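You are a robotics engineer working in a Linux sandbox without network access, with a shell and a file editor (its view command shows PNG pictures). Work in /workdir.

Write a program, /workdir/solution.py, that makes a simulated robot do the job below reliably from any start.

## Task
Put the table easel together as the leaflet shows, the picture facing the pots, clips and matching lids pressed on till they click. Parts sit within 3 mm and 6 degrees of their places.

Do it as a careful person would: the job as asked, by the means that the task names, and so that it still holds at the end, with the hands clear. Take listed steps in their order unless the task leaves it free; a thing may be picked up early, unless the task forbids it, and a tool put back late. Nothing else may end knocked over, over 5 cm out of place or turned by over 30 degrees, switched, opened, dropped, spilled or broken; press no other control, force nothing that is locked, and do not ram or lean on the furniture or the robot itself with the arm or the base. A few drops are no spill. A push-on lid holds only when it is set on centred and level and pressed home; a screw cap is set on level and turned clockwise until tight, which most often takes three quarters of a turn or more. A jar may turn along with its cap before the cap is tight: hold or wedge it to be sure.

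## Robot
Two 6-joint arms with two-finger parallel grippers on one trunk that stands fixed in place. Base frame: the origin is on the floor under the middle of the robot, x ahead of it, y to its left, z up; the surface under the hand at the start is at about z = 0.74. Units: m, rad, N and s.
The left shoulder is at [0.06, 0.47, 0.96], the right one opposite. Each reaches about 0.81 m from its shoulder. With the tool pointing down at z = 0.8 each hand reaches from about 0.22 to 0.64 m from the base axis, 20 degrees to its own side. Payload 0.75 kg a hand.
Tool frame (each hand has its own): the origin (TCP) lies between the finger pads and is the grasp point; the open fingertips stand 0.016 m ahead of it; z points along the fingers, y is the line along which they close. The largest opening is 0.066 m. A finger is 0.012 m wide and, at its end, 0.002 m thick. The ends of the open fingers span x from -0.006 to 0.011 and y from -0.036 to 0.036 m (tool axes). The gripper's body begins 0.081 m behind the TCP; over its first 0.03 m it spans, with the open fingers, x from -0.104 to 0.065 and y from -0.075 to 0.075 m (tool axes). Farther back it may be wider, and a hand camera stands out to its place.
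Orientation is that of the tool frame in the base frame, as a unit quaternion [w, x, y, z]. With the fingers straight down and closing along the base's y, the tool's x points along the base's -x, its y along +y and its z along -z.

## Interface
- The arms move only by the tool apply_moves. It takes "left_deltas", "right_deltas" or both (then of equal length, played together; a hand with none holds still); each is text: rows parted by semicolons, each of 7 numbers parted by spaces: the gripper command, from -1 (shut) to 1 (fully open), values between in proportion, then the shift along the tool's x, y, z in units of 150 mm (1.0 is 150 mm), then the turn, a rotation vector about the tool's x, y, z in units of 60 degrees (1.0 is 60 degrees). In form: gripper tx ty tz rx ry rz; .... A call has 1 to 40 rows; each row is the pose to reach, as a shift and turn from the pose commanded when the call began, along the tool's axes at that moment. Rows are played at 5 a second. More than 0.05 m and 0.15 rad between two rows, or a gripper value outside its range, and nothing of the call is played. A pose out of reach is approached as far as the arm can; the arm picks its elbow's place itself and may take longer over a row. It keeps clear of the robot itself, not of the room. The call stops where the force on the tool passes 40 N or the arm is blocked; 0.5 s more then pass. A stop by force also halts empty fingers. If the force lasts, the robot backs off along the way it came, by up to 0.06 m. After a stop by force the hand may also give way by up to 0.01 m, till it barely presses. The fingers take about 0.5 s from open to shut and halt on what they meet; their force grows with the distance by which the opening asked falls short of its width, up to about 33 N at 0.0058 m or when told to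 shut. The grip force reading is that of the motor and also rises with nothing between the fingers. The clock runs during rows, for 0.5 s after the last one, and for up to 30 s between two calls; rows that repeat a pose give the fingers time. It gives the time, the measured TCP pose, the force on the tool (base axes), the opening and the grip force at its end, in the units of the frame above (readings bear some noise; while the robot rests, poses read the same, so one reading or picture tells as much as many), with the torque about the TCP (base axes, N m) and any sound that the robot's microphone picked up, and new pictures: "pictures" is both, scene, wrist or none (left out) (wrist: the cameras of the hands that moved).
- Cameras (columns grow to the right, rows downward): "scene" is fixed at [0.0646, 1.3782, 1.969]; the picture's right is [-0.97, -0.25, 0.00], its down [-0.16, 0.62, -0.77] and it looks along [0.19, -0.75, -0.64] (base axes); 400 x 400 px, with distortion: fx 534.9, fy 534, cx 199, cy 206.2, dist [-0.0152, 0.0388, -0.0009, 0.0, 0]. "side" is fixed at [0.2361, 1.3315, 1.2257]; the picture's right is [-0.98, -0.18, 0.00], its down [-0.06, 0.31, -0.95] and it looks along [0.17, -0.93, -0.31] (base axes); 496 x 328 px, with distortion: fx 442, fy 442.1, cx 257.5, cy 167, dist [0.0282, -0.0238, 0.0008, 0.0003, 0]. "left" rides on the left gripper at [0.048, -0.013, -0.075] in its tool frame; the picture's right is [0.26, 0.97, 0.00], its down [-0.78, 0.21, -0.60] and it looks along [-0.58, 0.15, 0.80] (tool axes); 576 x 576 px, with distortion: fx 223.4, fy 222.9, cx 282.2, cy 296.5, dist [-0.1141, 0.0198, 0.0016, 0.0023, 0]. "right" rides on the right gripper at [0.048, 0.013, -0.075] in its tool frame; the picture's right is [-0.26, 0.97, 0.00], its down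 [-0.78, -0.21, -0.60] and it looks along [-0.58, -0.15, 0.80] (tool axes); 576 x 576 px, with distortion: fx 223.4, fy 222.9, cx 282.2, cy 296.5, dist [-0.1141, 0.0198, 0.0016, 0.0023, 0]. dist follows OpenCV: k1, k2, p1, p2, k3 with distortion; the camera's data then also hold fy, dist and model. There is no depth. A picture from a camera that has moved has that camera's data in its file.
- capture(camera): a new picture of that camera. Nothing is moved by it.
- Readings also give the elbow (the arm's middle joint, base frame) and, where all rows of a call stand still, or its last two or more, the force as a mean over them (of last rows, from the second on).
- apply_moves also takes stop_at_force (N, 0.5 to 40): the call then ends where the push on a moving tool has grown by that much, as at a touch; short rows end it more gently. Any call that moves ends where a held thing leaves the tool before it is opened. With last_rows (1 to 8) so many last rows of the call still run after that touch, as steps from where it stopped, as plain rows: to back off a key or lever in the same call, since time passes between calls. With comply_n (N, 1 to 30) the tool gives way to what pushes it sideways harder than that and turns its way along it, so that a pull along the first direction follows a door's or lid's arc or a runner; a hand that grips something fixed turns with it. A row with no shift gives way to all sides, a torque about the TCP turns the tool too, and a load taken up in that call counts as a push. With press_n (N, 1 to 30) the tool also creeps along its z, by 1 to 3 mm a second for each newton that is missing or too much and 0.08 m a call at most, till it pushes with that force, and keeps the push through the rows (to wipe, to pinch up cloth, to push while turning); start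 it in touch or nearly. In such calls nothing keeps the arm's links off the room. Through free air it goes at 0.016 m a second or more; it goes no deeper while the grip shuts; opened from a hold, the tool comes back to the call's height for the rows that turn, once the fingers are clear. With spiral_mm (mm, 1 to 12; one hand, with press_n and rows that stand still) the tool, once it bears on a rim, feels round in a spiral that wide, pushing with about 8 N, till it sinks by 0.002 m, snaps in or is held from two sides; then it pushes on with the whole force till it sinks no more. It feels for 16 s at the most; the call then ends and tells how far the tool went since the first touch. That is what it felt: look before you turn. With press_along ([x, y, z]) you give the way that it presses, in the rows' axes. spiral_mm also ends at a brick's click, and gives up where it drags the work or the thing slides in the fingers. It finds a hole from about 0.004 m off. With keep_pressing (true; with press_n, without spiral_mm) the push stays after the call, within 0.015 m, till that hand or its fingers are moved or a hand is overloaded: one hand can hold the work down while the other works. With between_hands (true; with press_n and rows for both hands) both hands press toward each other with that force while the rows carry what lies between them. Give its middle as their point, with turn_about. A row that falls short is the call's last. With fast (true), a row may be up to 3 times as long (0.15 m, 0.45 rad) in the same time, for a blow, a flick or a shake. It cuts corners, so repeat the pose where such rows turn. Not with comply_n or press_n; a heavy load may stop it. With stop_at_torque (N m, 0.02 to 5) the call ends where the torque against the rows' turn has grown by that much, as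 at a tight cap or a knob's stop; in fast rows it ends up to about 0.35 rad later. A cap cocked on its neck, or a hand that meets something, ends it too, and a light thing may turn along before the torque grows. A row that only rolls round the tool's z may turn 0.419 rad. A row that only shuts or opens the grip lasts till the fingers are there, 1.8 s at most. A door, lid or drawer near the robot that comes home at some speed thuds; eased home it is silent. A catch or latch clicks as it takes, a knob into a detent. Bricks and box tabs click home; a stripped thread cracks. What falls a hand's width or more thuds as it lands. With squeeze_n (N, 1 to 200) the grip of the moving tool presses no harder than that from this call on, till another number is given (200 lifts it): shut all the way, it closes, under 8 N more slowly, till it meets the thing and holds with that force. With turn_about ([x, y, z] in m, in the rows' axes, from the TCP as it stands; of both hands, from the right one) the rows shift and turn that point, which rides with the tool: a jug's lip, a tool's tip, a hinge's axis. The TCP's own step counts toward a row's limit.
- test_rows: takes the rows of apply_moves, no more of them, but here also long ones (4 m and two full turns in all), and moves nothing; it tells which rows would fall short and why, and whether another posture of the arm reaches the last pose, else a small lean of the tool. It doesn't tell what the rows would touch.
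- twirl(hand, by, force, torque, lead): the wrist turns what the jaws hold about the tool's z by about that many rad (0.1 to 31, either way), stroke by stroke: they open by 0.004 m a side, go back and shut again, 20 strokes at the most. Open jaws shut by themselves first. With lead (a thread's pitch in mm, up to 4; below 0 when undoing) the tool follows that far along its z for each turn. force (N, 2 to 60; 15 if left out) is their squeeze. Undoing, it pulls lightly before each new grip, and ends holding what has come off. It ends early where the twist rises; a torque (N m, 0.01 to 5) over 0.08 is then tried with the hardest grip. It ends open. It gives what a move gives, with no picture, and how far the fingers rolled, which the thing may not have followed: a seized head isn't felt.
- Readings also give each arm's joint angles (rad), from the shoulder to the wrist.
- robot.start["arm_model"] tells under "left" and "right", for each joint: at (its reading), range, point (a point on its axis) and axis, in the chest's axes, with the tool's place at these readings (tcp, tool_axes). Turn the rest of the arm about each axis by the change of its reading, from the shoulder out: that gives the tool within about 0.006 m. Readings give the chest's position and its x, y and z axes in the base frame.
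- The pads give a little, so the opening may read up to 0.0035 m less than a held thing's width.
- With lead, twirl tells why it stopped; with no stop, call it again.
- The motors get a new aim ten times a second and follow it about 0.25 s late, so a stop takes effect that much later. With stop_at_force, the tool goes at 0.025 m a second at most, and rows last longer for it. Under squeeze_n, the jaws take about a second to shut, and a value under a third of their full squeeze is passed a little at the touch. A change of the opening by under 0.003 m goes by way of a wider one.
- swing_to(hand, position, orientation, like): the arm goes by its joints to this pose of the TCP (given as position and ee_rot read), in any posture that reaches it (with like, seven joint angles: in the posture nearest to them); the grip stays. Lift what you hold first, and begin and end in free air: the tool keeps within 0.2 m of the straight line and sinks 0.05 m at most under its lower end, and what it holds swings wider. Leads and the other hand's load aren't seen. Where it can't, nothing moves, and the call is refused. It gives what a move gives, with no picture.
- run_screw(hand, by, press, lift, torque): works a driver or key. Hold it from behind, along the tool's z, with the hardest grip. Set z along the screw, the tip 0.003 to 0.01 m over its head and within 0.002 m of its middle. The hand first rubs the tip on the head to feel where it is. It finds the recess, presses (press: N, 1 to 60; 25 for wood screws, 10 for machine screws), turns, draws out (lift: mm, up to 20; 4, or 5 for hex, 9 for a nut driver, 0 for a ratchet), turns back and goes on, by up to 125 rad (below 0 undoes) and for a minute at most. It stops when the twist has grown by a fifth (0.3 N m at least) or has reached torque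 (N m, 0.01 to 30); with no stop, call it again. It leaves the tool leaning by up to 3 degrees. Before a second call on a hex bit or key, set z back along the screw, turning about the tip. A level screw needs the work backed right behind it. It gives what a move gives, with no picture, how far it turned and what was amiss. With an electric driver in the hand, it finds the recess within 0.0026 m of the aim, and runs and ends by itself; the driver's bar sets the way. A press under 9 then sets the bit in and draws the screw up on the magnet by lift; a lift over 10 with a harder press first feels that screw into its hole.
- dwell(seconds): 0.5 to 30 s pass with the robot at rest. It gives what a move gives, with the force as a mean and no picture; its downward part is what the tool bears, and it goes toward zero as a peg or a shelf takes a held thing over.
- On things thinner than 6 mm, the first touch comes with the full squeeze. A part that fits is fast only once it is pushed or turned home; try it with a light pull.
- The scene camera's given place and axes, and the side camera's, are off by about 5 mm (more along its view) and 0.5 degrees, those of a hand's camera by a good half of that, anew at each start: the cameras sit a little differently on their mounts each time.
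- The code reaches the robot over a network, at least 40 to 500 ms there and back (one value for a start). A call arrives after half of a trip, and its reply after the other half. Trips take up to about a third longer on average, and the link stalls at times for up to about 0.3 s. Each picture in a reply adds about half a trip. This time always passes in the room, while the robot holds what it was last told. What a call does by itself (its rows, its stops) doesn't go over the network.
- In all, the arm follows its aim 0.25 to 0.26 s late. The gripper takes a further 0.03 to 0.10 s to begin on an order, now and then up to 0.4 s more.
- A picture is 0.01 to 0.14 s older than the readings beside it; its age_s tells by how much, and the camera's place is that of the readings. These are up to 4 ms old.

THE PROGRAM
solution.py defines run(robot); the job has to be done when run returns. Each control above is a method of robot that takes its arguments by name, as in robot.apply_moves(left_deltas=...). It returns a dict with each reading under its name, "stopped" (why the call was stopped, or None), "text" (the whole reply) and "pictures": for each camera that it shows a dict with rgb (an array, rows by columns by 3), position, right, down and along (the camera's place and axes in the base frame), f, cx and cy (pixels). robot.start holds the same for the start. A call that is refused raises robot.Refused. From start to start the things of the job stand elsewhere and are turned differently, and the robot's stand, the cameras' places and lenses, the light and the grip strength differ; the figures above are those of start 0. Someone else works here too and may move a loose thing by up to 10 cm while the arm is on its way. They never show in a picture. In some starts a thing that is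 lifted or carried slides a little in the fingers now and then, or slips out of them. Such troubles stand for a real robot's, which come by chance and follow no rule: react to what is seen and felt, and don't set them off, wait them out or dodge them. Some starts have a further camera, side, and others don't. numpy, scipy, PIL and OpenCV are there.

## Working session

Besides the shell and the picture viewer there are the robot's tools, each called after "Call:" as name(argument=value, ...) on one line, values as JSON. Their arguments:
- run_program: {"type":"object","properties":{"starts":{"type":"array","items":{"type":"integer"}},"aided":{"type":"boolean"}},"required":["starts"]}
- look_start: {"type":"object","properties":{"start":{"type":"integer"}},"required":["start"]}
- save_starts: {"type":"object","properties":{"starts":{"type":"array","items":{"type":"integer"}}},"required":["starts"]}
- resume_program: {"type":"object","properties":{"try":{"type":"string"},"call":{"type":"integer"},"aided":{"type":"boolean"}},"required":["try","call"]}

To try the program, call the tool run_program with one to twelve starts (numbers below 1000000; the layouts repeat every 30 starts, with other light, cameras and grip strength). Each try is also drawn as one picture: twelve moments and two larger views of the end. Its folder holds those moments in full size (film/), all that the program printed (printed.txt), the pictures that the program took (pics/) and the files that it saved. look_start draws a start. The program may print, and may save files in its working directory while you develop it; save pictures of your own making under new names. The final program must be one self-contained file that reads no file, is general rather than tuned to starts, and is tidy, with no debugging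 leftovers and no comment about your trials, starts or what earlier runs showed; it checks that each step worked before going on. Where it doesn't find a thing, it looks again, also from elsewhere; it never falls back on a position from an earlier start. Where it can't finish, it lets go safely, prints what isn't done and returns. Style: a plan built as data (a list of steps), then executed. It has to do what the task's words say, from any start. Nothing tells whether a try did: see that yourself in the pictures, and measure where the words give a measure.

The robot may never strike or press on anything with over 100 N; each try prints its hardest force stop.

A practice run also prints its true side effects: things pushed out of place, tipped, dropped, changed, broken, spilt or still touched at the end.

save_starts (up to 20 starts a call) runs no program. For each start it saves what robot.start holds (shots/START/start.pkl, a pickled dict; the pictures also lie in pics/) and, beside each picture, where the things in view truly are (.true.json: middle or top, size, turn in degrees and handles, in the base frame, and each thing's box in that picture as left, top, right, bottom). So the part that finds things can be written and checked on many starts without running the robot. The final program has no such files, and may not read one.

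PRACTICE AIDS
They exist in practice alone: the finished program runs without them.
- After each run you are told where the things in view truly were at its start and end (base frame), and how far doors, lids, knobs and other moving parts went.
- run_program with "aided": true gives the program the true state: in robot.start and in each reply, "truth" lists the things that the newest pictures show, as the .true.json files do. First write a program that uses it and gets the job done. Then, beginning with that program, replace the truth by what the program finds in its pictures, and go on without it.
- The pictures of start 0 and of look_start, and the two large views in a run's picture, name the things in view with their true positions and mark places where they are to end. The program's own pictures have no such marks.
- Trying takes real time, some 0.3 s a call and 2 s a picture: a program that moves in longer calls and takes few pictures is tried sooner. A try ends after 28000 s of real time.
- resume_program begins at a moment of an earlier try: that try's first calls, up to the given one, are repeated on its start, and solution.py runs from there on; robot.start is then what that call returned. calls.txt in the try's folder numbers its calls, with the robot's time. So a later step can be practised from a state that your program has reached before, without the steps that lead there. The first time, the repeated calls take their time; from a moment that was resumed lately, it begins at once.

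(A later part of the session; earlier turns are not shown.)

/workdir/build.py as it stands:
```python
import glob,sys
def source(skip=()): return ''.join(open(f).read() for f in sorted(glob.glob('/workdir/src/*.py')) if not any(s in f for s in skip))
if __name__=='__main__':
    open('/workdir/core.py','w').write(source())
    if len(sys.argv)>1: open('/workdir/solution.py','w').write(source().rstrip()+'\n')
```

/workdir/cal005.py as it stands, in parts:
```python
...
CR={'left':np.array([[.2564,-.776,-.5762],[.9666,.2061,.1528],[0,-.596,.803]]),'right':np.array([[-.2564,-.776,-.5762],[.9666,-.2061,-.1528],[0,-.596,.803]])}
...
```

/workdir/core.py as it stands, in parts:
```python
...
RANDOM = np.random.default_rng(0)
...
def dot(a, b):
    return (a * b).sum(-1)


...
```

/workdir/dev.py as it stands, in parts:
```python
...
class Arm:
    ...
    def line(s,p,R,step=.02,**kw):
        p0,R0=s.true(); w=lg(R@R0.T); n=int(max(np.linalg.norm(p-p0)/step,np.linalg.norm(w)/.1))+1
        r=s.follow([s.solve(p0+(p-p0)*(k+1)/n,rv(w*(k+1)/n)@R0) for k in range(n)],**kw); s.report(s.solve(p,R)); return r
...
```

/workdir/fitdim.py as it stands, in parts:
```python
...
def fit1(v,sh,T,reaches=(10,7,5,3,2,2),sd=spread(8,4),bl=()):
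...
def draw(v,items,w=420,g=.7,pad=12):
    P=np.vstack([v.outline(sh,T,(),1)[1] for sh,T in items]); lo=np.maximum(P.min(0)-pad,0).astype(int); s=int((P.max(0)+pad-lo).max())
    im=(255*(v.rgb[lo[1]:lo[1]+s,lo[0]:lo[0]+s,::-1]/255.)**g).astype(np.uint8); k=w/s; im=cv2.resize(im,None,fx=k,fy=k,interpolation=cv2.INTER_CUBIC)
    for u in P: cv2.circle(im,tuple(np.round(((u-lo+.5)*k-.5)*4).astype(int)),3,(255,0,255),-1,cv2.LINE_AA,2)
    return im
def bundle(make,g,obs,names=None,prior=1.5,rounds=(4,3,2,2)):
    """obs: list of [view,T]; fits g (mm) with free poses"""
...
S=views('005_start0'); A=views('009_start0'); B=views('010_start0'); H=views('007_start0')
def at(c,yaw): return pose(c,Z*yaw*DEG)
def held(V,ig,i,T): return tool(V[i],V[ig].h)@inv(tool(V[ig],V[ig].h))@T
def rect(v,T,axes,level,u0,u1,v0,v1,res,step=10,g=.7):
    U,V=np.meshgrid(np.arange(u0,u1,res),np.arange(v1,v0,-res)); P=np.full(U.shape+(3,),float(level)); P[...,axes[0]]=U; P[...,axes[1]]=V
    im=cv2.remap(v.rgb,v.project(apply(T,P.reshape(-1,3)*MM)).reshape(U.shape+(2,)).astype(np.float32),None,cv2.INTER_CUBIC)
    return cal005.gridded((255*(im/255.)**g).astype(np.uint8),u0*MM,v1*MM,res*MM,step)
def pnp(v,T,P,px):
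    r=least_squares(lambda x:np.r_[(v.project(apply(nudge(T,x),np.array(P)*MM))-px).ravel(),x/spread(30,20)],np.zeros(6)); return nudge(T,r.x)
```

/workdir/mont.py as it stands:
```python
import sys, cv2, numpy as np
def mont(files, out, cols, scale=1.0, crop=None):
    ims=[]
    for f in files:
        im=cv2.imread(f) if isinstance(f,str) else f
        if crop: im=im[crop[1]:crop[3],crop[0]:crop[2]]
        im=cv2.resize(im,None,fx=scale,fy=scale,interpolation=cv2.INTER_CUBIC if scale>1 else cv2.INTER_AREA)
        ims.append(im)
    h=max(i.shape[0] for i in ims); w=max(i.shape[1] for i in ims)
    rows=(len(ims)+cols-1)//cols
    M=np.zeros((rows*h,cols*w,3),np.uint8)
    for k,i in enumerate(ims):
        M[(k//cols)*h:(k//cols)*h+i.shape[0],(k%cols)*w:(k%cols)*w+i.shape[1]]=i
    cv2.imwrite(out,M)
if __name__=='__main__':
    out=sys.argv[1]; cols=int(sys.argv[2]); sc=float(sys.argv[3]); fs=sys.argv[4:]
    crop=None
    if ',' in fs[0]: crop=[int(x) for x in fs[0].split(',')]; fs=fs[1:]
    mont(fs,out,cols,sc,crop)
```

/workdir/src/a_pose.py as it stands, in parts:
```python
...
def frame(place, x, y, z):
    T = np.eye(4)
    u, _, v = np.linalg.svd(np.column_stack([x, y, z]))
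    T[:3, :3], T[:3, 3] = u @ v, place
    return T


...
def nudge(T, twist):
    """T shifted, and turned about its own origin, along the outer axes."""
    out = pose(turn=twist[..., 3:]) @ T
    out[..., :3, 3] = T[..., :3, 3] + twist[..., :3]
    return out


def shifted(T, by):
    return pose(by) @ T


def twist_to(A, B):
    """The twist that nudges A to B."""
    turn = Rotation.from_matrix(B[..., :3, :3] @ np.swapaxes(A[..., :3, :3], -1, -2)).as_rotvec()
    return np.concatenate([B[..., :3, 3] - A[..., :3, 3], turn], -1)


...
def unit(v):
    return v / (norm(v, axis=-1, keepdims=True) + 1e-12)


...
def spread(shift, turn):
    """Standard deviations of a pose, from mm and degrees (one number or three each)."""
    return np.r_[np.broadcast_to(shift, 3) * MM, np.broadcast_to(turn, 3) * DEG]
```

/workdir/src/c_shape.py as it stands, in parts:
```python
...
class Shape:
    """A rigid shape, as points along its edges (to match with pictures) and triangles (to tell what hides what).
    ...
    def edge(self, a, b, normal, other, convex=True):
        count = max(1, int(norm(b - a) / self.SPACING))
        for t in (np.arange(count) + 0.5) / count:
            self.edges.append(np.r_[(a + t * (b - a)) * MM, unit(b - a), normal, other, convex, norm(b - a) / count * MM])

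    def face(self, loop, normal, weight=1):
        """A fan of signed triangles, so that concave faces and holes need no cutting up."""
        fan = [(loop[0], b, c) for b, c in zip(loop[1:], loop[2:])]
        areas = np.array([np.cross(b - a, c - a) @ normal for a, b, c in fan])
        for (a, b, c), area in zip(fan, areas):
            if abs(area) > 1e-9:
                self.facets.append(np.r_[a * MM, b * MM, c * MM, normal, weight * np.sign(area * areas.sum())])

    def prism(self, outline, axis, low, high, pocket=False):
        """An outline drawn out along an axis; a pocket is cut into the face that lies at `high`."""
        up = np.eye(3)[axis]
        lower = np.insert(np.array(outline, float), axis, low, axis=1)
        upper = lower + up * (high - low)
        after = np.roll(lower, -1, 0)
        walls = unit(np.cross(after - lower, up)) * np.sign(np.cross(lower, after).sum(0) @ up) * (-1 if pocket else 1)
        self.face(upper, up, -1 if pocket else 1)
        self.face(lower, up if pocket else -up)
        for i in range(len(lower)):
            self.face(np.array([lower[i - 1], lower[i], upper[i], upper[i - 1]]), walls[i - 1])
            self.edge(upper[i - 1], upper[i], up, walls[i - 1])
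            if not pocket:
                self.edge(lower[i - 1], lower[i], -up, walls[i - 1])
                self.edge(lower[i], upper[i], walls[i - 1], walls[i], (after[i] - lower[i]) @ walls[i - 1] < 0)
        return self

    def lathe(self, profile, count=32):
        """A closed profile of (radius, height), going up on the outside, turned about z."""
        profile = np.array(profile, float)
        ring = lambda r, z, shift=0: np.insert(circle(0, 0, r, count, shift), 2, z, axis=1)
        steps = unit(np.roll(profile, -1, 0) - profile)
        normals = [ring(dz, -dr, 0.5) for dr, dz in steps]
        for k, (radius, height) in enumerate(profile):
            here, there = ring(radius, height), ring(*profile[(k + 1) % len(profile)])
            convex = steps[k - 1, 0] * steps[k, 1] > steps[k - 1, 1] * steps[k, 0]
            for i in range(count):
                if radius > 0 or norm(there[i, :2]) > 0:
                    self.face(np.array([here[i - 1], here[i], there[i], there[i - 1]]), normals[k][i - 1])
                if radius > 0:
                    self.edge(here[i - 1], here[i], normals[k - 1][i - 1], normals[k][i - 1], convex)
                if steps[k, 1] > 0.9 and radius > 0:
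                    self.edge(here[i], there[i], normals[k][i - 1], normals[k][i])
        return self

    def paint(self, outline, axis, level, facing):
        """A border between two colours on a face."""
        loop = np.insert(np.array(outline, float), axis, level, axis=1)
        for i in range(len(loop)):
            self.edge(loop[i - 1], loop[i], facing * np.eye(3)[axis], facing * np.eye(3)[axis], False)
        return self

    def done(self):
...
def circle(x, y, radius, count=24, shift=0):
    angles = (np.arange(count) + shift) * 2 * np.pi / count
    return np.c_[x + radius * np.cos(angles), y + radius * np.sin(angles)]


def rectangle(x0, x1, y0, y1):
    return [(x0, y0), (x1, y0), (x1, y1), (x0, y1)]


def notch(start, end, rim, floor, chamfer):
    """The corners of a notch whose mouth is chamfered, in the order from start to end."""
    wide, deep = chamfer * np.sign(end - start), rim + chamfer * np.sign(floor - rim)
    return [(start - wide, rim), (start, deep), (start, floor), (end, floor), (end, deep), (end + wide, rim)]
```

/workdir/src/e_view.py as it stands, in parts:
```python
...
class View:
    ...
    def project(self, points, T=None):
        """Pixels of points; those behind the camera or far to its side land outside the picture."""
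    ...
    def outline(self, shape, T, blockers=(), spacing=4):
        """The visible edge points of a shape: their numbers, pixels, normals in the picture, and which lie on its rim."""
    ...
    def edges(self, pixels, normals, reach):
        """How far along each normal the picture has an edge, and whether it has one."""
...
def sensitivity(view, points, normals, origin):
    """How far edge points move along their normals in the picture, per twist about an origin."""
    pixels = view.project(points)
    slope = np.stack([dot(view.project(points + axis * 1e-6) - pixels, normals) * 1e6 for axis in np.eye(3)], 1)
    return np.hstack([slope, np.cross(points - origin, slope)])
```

View /workdir/v/a.png

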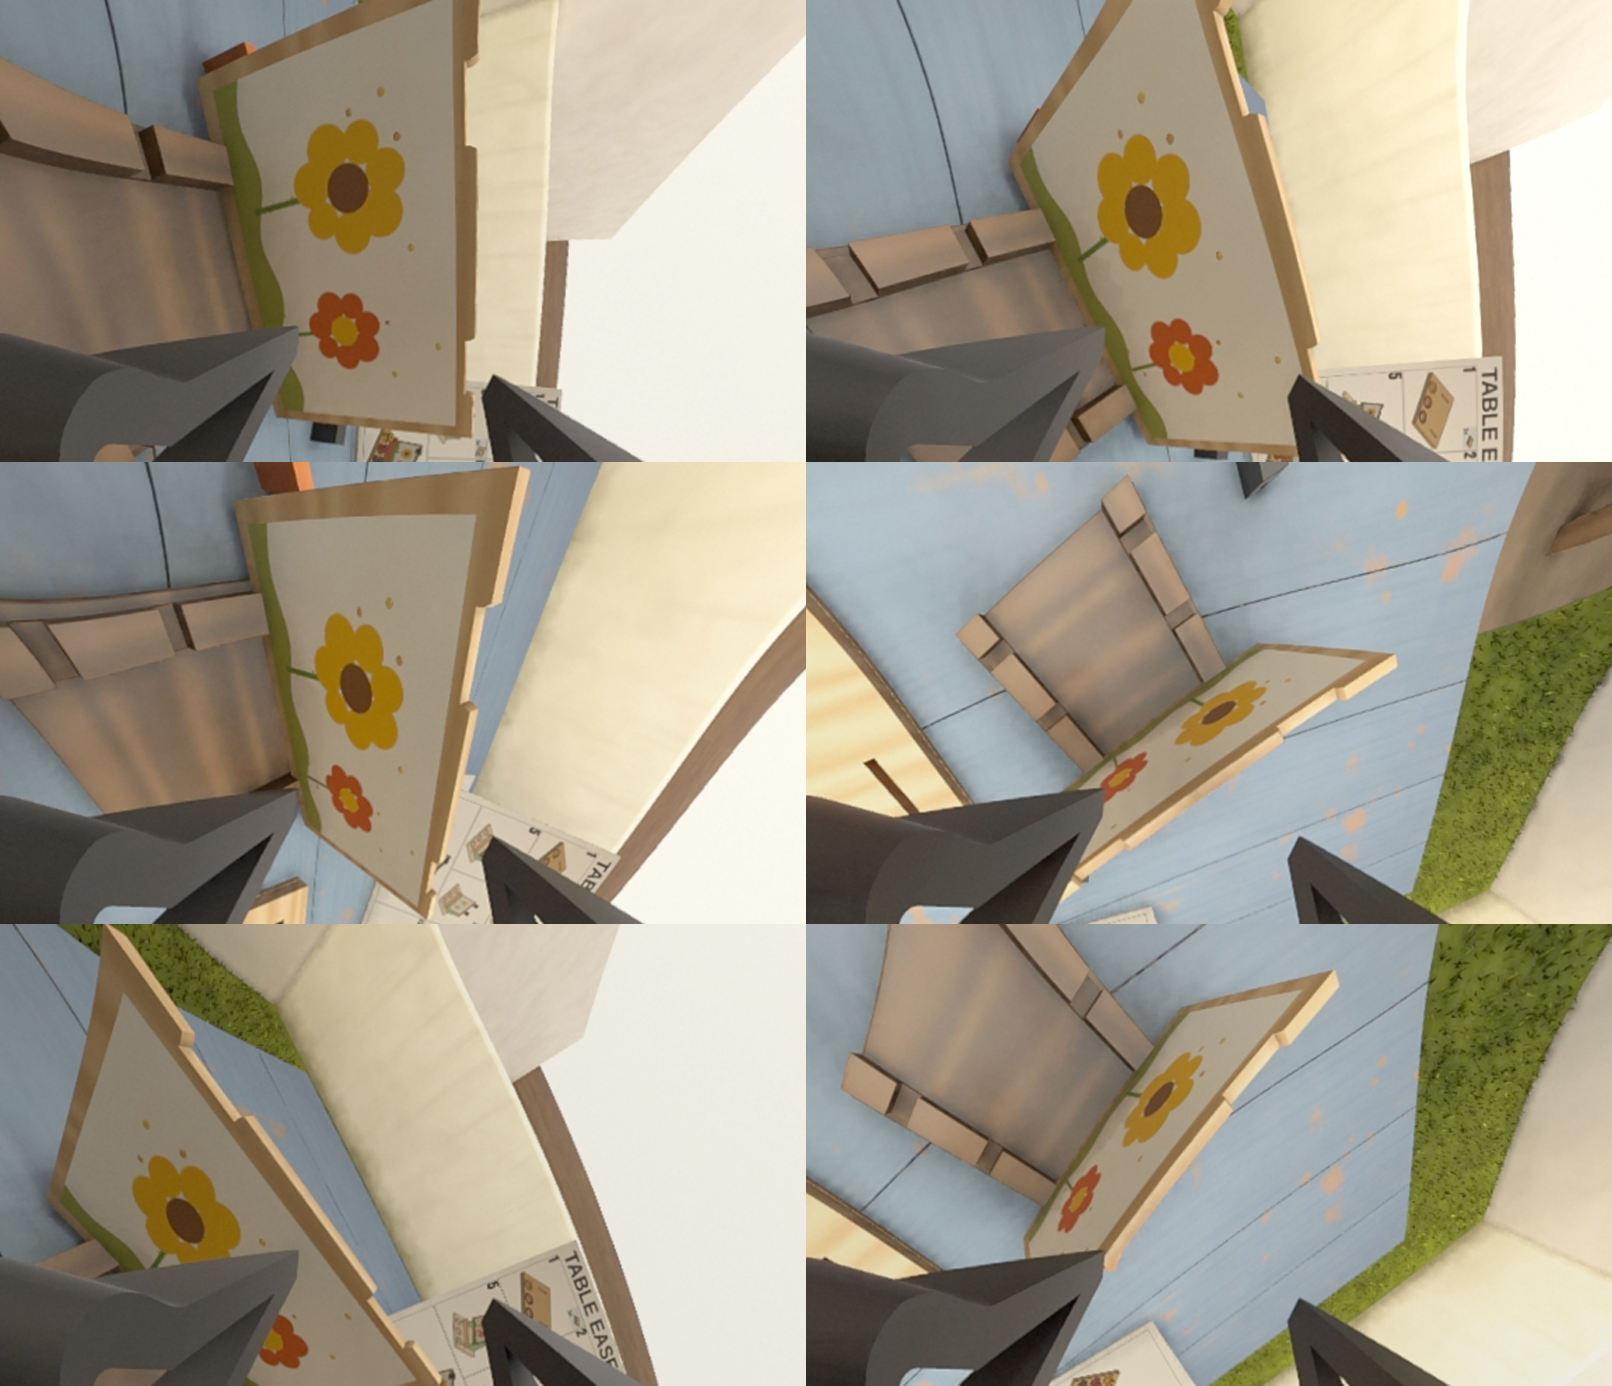

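```bash
cd /workdir && cat > t1.py <<'EOF'
from fitdim import *
T1=at([.511,.344,.754],-73)
px=(np.array([[237,502-462],[516,467-462],[421,908-462],[302,820-462]])+.5)/1.4-.5
P=[(-105,-3,0),(-105,-3,148),(105,-3,148),(105,-3,0)]
T=pnp(S[28],T1,P,px); print(twist_to(T1,T)/spread(1,1))
a=rect(S[28],T,(0,2),-3,-115,115,-8,158,.3)
b=rect(S[26],T,(0,2),-3,-115,115,-8,158,.3)
Tr=at([.461,.329,.74],-73)
c=rect(S[30],Tr,(0,1),26,-115,115,-85,81,.3)
d=rect(S[4],at([.517,-.239,.74],-89),(0,1),30,-115,115,-85,81,.3)
mont([a,b,c,d],'v/a.png',2)
EOF
python3 t1.py
```

```text
[-0.07475904  3.3162977  -7.91775735 -0.48738338  1.51616616 -2.21732111]
```

View /workdir/v/a.png

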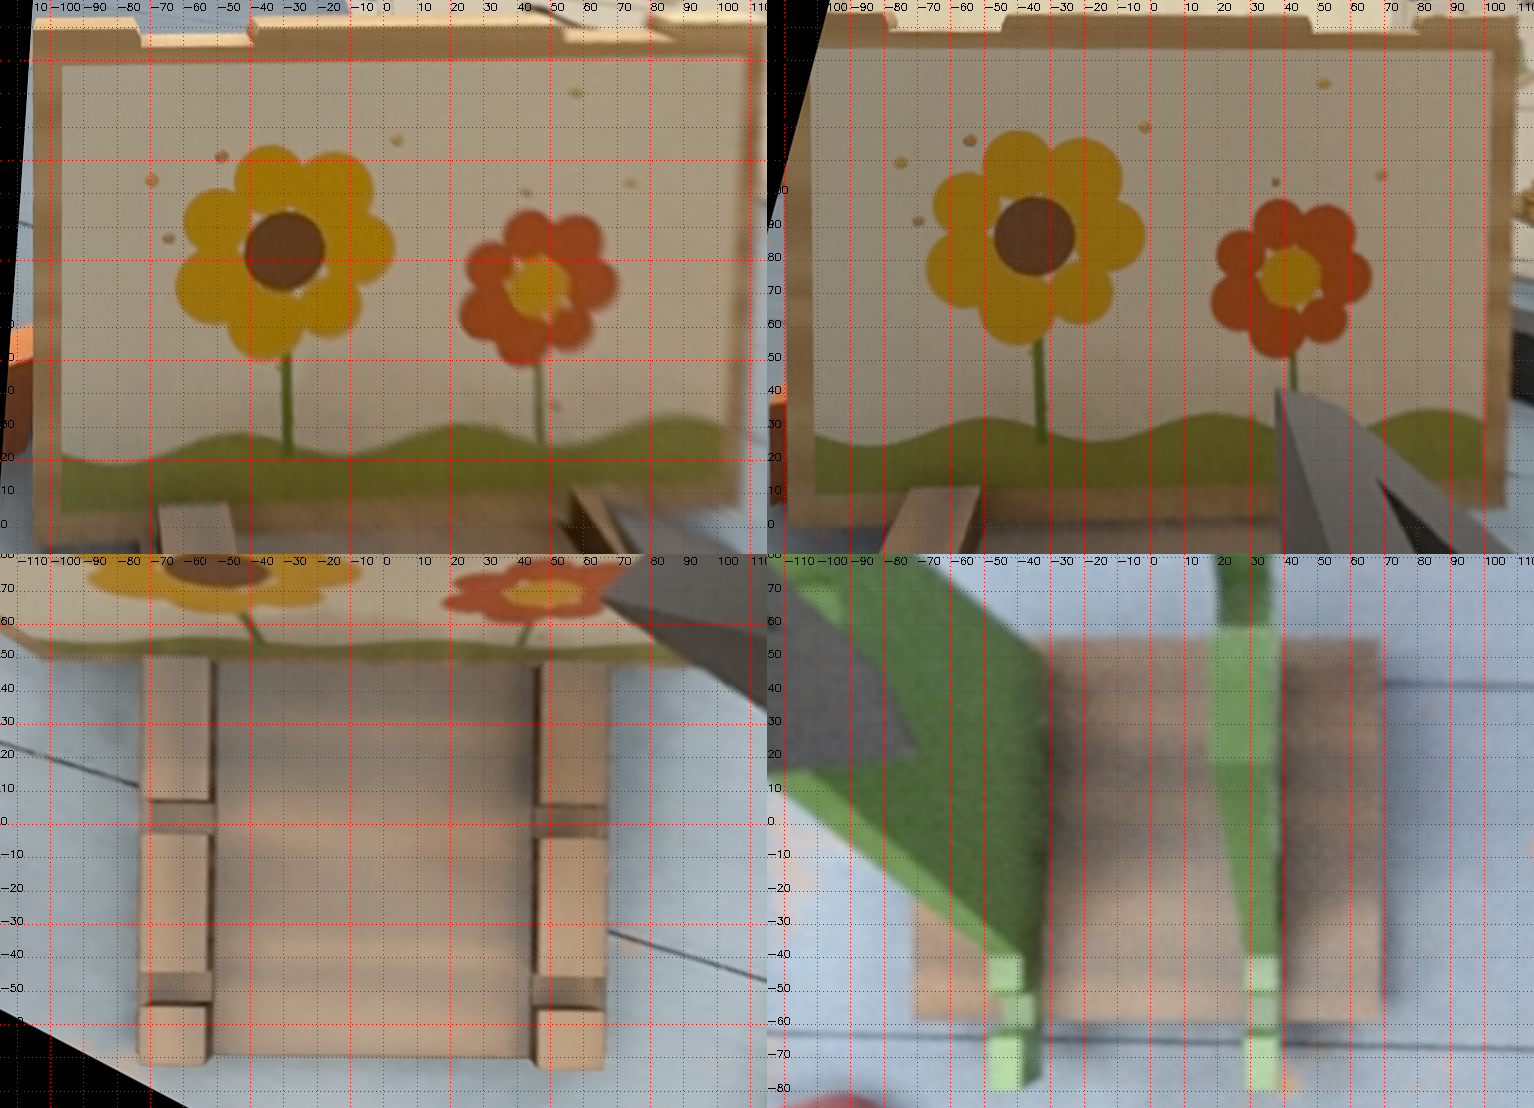

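```bash
cd /workdir && cat >> fitdim.py <<'EOF'
ims=[]
def go(make,g,cands,names,thr=.45,show=(0,1,2),prior=1.5,reaches=(10,7,5,3,2,2),sd=spread(6,2),tries=12,w=330):
    sh=make(np.array(g,float)); obs=[]
    for v,T in cands:
        T,q=max([fit1(v,sh,T,reaches,sd)]+[fit1(v,sh,nudge(T,RANDOM.normal(size=6)*sd*.6),reaches,sd) for k in range(tries)],key=lambda x:x[1]); print(round(q,2),end=' ')
        if q>thr: obs.append([v,T])
    print()
    g=bundle(make,g,obs,names,prior)
    ims.extend(draw(obs[k][0],[(make(g),obs[k][1])],w) for k in show if k<len(obs)); return g,obs
EOF
cat > t1.py <<'EOF'
from fitdim import *
def pic(g):
    a,b,d,c,f,f1,f2,t,x1,z1,r1,x2,z2,r2=g
    return Shape().prism([(-105,0),(105,0),(105,148)]+notch(b,a,148,148-d,c)+notch(-a,-b,148,148-d,c)+[(-105,148)],1,-t/2,t/2).paint(rectangle(f-105,105-f,f1,148-f2),1,-t/2,-1).paint(circle(x1,z1,r1),1,-t/2,-1).paint(circle(x2,z2,r2),1,-t/2,-1).done()
T1=at([.511,.344,.754],-73)
go(pic,[44,76,5,1.5,8,9,10,6,-33,84,12,43,72,9],[(S[i],T1) for i in range(26,34)]+[(B[i],held(B,16,i,T1)) for i in (18,19)],'a b d c f f1 f2 t x1 z1 r1 x2 z2 r2',show=(0,2,4,8),prior=3,thr=.55)
def clip(g):
    w,d,c,t,h=g
    return Shape().prism([(-t/2,0)]+notch(-w/2,w/2,0,d,c)+[(t/2,0),(t/2,h),(-t/2,h)],0,-15,15).done()
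T1=at([.372,.461,.74],-168)
for v in S[39:42]+A[5:10]: v.free=np.ones_like(v.free)
go(clip,[6,18,3,18,30],[(S[i],T1) for i in range(39,42)]+[(A[5],T1)]+[(A[i],held(A,6,i,T1)) for i in (8,9)],'w d c t h',show=range(6),prior=3,thr=.3,tries=30)
def pot(g):
    r,h,rn,ri,d=g
    return Shape().lathe([(0,0),(r,0),(r,h),(rn,h),(rn,44),(ri,44),(ri,d),(0,d)]).done()
T1=at([.389,-.249,.74],0);T2=at([.412,-.136,.74],0)
go(pot,[20,35,18,14.5,36],[(S[5],T1),(S[5],T2),(B[9],T1),(B[9],T2),(S[4],T2)]+[(B[i],held(B,10,i,T1)) for i in (12,13)],'r h rn ri d',show=(0,1,2,5,6),prior=2,thr=.3)
def lid(g):
    r,h,ri,d,rh=g
    return Shape().lathe([(ri,0),(r,0),(r,h),(rh,h),(rh,d),(ri,d)]).done()
T1=at([.28,-.119,.74],0);T2=at([.267,.013,.74],0)
go(lid,[22,13,18.5,9,7],[(S[i],T) for i in(6,7,8) for T in (T1,)]+[(A[0],T1)]+[(A[i],held(A,1,i,T1)) for i in (3,)],'r h ri d rh',show=range(5),prior=2,thr=.3)
mont(ims,'v/a.png',5)
EOF
python3 t1.py
```

```text
0.75 0.85 0.91 0.9 0.77 0.92 0.93 0.88 0.88 0.82 
a=44.30(0.07) b=75.97(0.06) d=5.04(0.03) c=1.79(0.10) f=7.51(0.02) f1=9.46(0.05) f2=9.89(0.03) t=6.09(0.03) x1=-34.97(0.06) z1=84.05(0.06) r1=11.54(0.04) x2=39.03(0.07) z2=71.13(0.08) r2=9.11(0.05) med 0.13
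0 0 1.0 0.98 0.75 0.73 
w=6.98(0.14) d=16.11(0.21) c=2.28(0.16) t=18.03(0.12) h=29.99(0.25) med 0.17
0.56 0.86 0.61 0.92 0.92 0.69 0.76 
r=20.26(0.06) h=35.38(0.08) rn=18.08(0.08) ri=14.74(0.08) d=36.90(0.16) med 0.22
0.82 0.87 0.75 1.0 0.71 
r=22.12(0.18) h=12.42(0.19) ri=18.58(0.18) d=8.93(0.20) rh=7.39(0.08) med 0.22
```

View /workdir/v/a.png

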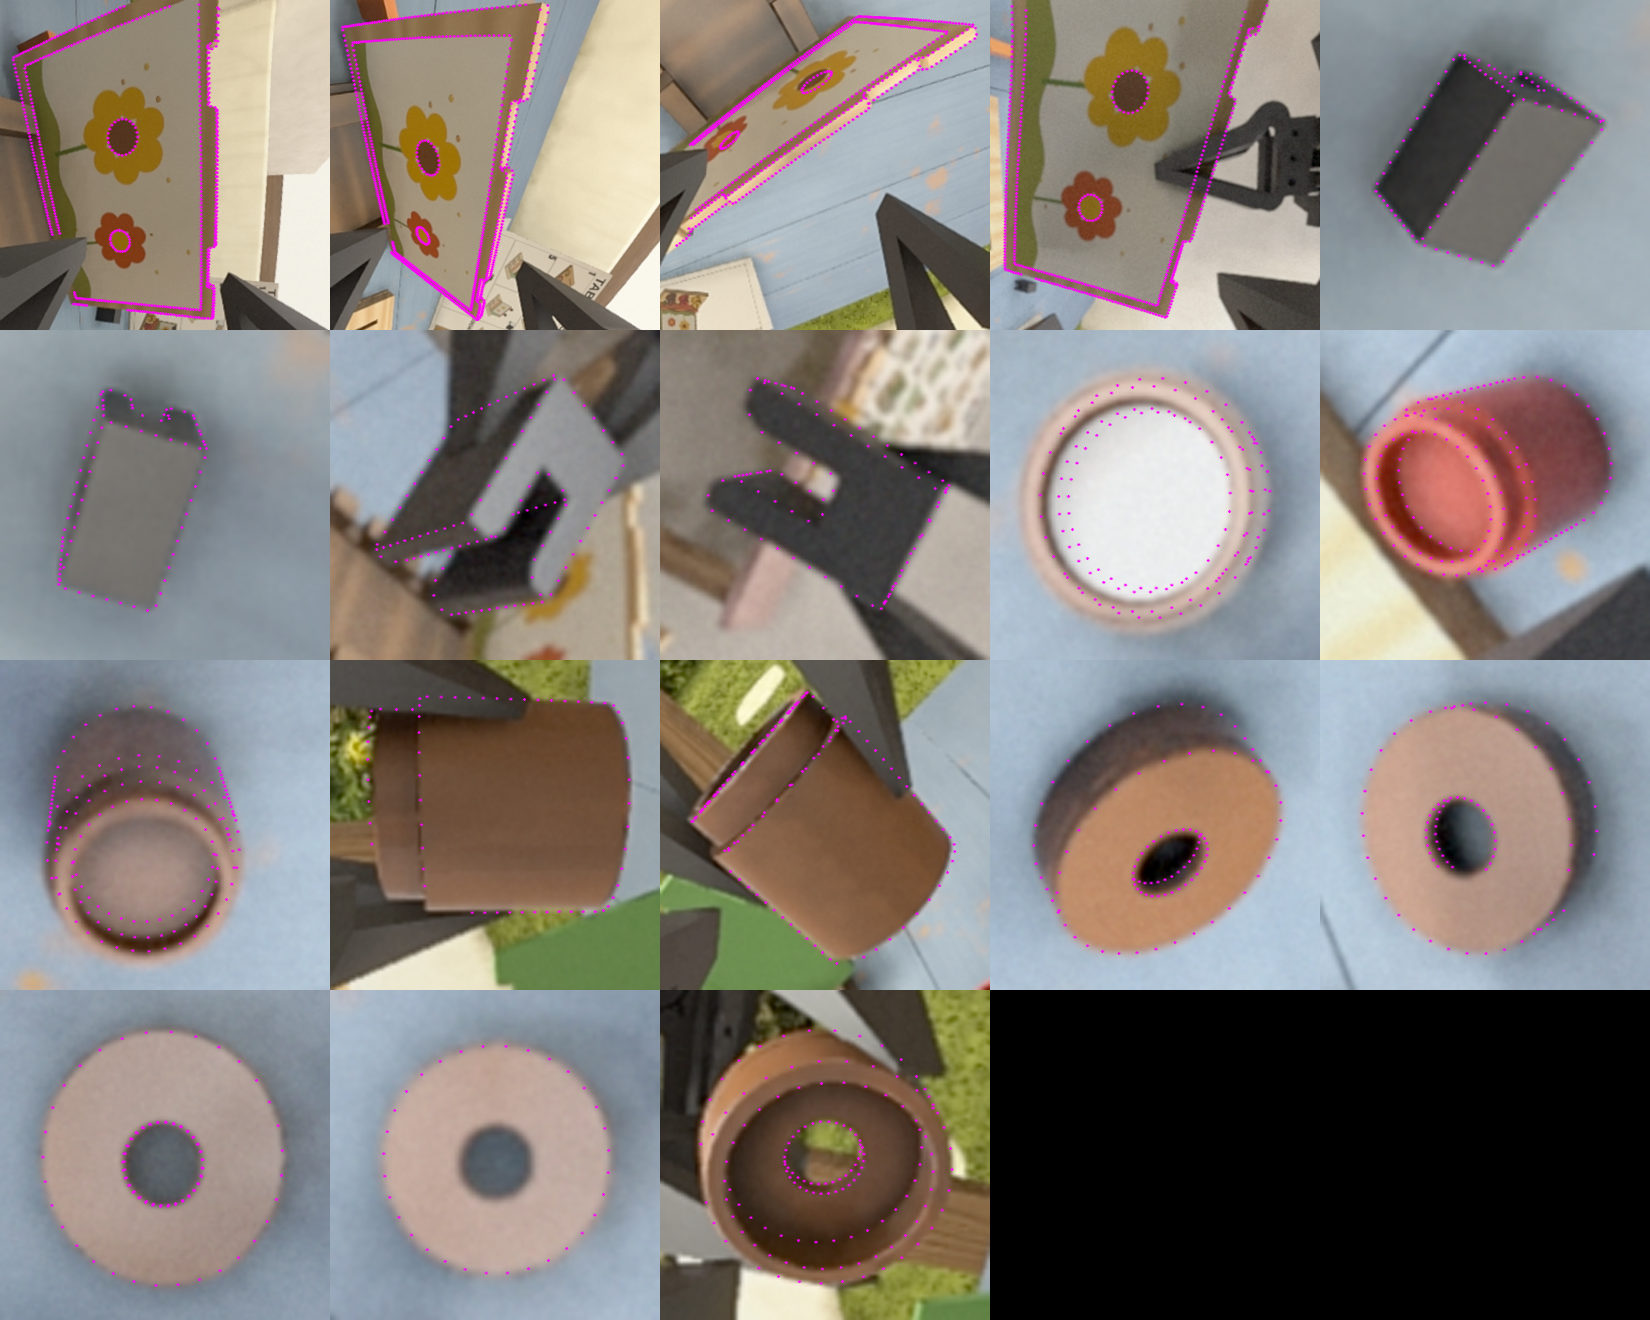

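```bash
cd /workdir
cat > t1.py <<'EOF'
from fitdim import *
print([v.read['right_width'] for v in H[:7]],H[0].focal,H[0].centre)
ims=[]
for i in (0,4):
    im=cv2.resize((255*np.clip(H[i].rgb[200:530,:,::-1]/130.,0,1)**.8).astype(np.uint8),None,fx=2.5,fy=2.5,interpolation=cv2.INTER_CUBIC)
    for x in range(0,576,50): cv2.line(im,(int(x*2.5+1),0),(int(x*2.5+1),20),(0,0,255)); cv2.putText(im,str(x),(int(x*2.5),30),0,.5,(0,0,255))
    ims.append(im)
mont(ims,'v/a.png',1)
EOF
python3 t1.py
```

```text
[0.0659, 0.053, 0.0401, 0.026, 0.0129, 0.0, 0.0659] [223.4 222.9] [281.5 295.8]
```

View /workdir/v/a.png

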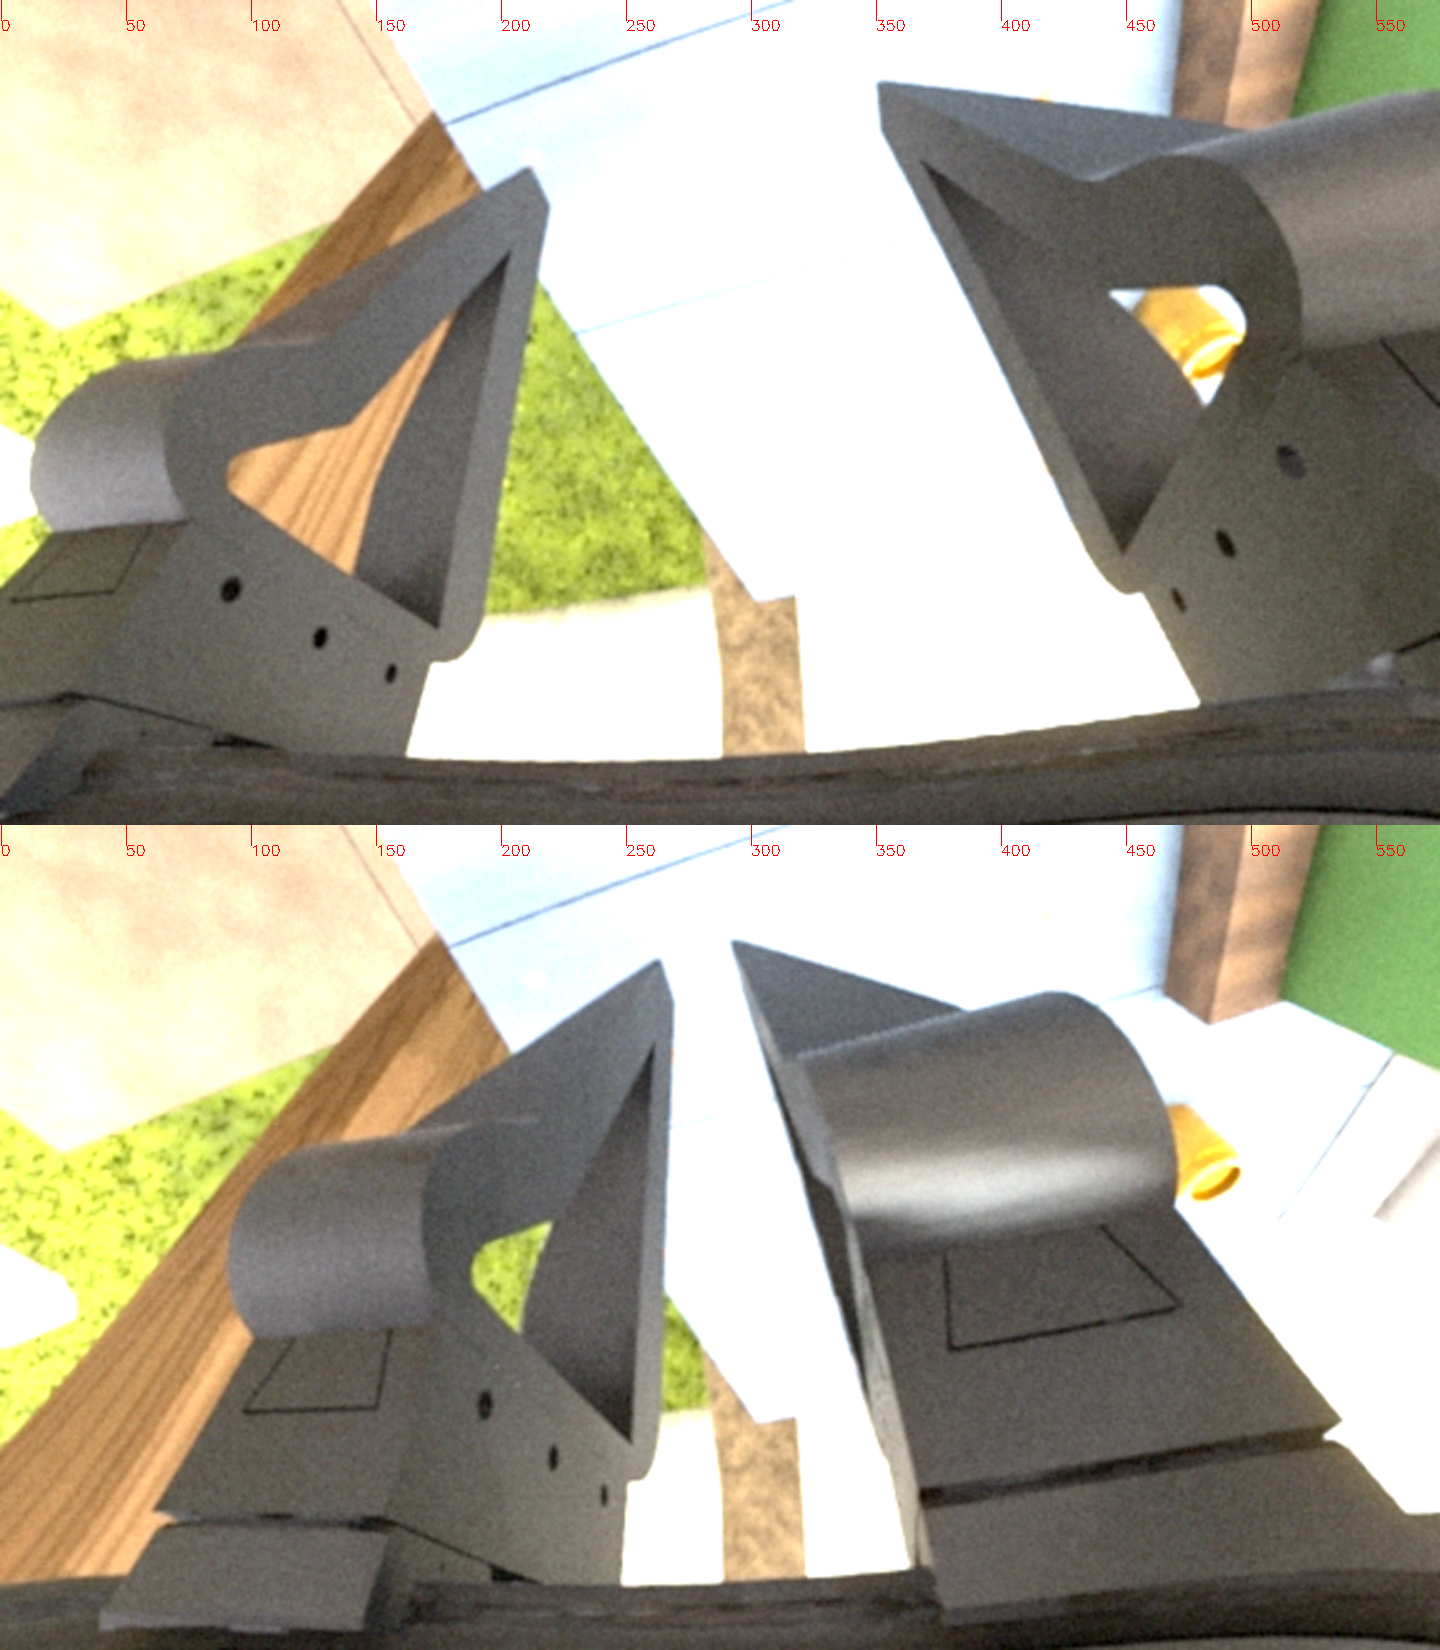

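```bash
cd /workdir && cat > t1.py <<'EOF'
from fitdim import *
v=H[0]; C=frame([.048,.013,-.075],*cal005.CR['right'].T)
def back(px,y,C):
    px=(np.array(px)+.5)/2.5-.5+[0,200]
    r=least_squares(lambda x:v.project(np.array([x[0],y,x[1]]),C)-px,[0,-.02]); return np.round(r.x*1e3,1)
# camera shift from tips at two widths
obs=[((879,83),.033,0),((881,130),.033,1),((530,167),-.033,0),((549,206),-.033,1),((659,135),-.00645,0),((673,178),-.00645,1),((733,116),.00645,0)]
def res(x): return np.r_[np.concatenate([v.project(np.array([x[3+2*k],y+np.sign(y)*x[7],x[4+2*k]]),shifted(C,x[:3]))-((np.array(p)+.5)/2.5-.5+[0,200]) for p,y,k in obs]),(x[[0,2]]-[.0013,-.0033])/1e-4]
r=least_squares(res,np.zeros(8),x_scale=.001); print(np.round(r.x*1e3,1),r.fun.round(1)); C=shifted(C,r.x[:3])
for p in [(879,83),(881,130),(1100,570),(1130,593),(1095,180),(1180,157),(1280,230),(1302,320),(922,160),(1124,553)]: print('R',back(p,.033,C),end=' ')
print()
for p in [(530,167),(549,206),(483,620),(435,660),(330,345),(165,440),(510,250),(438,627)]: print('L',back(p,-.033,C),end=' ')
EOF
python3 t1.py
```

```text
[ 1.3 -0.  -3.3  7.  16.9 -2.5 17.   0.7] [-0.5 -0.2  0.5 -0.1 -0.1  0.2  0.3  0.3 -0.2 -0.1  0.1 -0.3 -0.   0.2
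 -0.   0. ]
R [ 8.7 12.8] R [-1.4 14.8] R [ -5.9 -60.3] R [ -2.2 -63.5] R [ 26.1 -48.4] R [ 31.6 -55. ] R [ 31.7 -61.4] R [ 28.8 -63.9] R [ 6.  -9.9] R [  0.3 -61.5] 
L [ 7.7 15.6] L [-1.5 15.4] L [-16.9 -54.9] L [-10.  -61.3] L [ 20.8 -42.7] L [ 27.9 -58.6] L [ 3.3 -5.2] L [ -8.9 -58.3] 
```

```bash
cd /workdir && python3 - <<'EOF'
import re
s=open('src/c_shape.py').read()
a=s.index('    def prism('); b=s.index('    def lathe(')
s=s[:a]+'''    def prism(self, outline, axis, low, high, pocket=False, top=None):
        """An outline drawn out along an axis, where it may taper to `top`; a pocket is cut into the face at `high`."""
        up = np.eye(3)[axis]
        lower = np.insert(np.array(outline, float), axis, low, axis=1)
        upper = np.insert(np.array(outline if top is None else top, float), axis, high, axis=1)
        after = np.roll(lower, -1, 0)
        walls = unit(np.cross(after - lower, upper - lower)) * np.sign(np.cross(lower, after).sum(0) @ up) * (-1 if pocket else 1)
        self.face(upper, up, -1 if pocket else 1)
        self.face(lower, up if pocket else -up)
        for i in range(len(lower)):
            self.face(np.array([lower[i - 1], lower[i], upper[i], upper[i - 1]]), walls[i - 1])
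            self.edge(upper[i - 1], upper[i], up, walls[i - 1])
            if not pocket:
                self.edge(lower[i - 1], lower[i], -up, walls[i - 1])
                self.edge(lower[i], upper[i], walls[i - 1], walls[i], (after[i] - lower[i]) @ walls[i - 1] < 0)
        return self

'''+s[b:]
open('src/c_shape.py','w').write(s)
EOF
python3 build.py; cat > t1.py <<'EOF'
from fitdim import *
v=H[0]; C=frame([.0493,.013,-.0783],*cal005.CR['right'].T)
f=lambda p:(np.array(p)+.5)/2.5-.5+[0,200]
for n,a,b in [('C',(1100,570),(483,620)),('holetip',(922,160),(510,250)),('holecorner',(1124,553),(438,627)),('D',(1095,180),(330,345)),('step',(1302,352),(188,520)),('end',(1143,592),(432,660))]:
    r=least_squares(lambda x:np.r_[v.project(x,C)-f(a),v.project(x*[1,-1,1],C)-f(b)],[0,.033,-.02]); print(n,np.round(r.x*1e3-[0,33,0],1),r.fun.round(1))
f2=lambda p:f(np.array(p)-[0,825])
for n,a,b in [('bulge outer top',(1060,993),(300,1155)),('outer step',(1176,1208),(254,1337)),('outer carriage',(1340,1418),(156,1508))]:
    r=least_squares(lambda x:np.r_[v.project(x,C)-f2(a),v.project(x*[1,-1,1],C)-f2(b)],[0.02,.02,-.06]); print(n,np.round(r.x*1e3-[0,6.45,0],1),r.fun.round(1))
# blade fit, all widths, both fingers, camera fixed
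def blade(g,s,w):
    xa,xb,zt,yi,yo,Xa,Xb,Yi,Yo=g
    return Shape().prism(rectangle(Xb,Xa,s*(w/2+Yi),s*(w/2+Yo)),2,-40,zt,top=rectangle(xb,xa,s*(w/2+yi),s*(w/2+yo))).done()
g=np.array([7,-2.5,17,.7,2,22,-15,3,15.]); Shape.SPACING=1
for v in H[:6]: v.T=C; v.free=np.ones_like(v.free)
for r in (8,5,3,2):
    D=[]
    for v in H[:5]:
        for s in(-1,1):
            w=v.read['right_width']*1e3; sh=blade(g,s,w); i,px,n,rim=v.outline(sh,np.eye(4),(),2); k=rim&(sh.points[i,2]>-.028); i,px,n=i[k],px[k],n[k]
            d,ok=v.edges(px,n,r); J=sensitivity(v,sh.points[i],n,np.zeros(3))[:,:3]
            A=np.stack([dot(J,(blade(g+e*1e-6,s,w).points[i]-sh.points[i])*1e6) for e in np.eye(9)],1); D.append((A[ok],d[ok]))
    A=np.vstack([a for a,d in D]); d=np.concatenate([d for a,d in D])
    R=least_squares(lambda x:np.r_[A@x-d,x/3],np.zeros(9),loss='cauchy',f_scale=r/5); g+=R.x; print(g.round(2),np.median(abs(R.fun)))
ims=[draw(v,[(blade(g,s,v.read['right_width']*1e3),np.eye(4)) for s in(-1,1)],600) for v in (H[0],H[3])]
ims+=[cv2.resize((255*(v.rgb[180:400,100:320,::-1]/255.)**.6).astype(np.uint8),(600,600),interpolation=cv2.INTER_CUBIC) for v in H[7:8]]
mont(ims,'v/a.png',3)
EOF
python3 t1.py
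```

```text
C [-31.3   9.5 -51.1] [-0.6 -3.1  0.1  3.8]
holetip [ 0.6  2.5 -1.2] [-0.1 -0.2  0.1  0.3]
holecorner [-18.8   7.9 -54.9] [-0. -0.  0.  0.]
D [ 15.8   8.7 -35.6] [ 0.3  1.3 -0.3 -1.7]
step [ 18.    8.6 -58.7] [ 0.1  0.7 -0.1 -1. ]
end [-20.    8.2 -58.5] [-0.  -0.2  0.   0.2]
bulge outer top [ 24.3  26.8 -43.8] [ 0.   0.2 -0.  -0.2]
outer step [ 17.7  27.4 -58.6] [-0.1 -0.4  0.   0.5]
outer carriage [ 17.5  27.5 -70.6] [ 0.   0.1 -0.  -0.2]
[  7.07  -3.77  18.01   0.63   1.47  20.27 -15.     3.    21.68] 0.20954952734848425
[ 7.720e+00 -2.030e+00  1.595e+01  2.000e-02  1.630e+00  1.914e+01
 -2.124e+01  5.160e+00  2.547e+01] 0.10286680685714761
[  7.69  -2.05  16.03   0.04   1.63  18.84 -22.83   5.75  26.4 ] 0.10258495883660435
[  7.69  -2.03  16.03   0.03   1.65  18.78 -22.82   5.74  26.52] 0.10426863441007436
```

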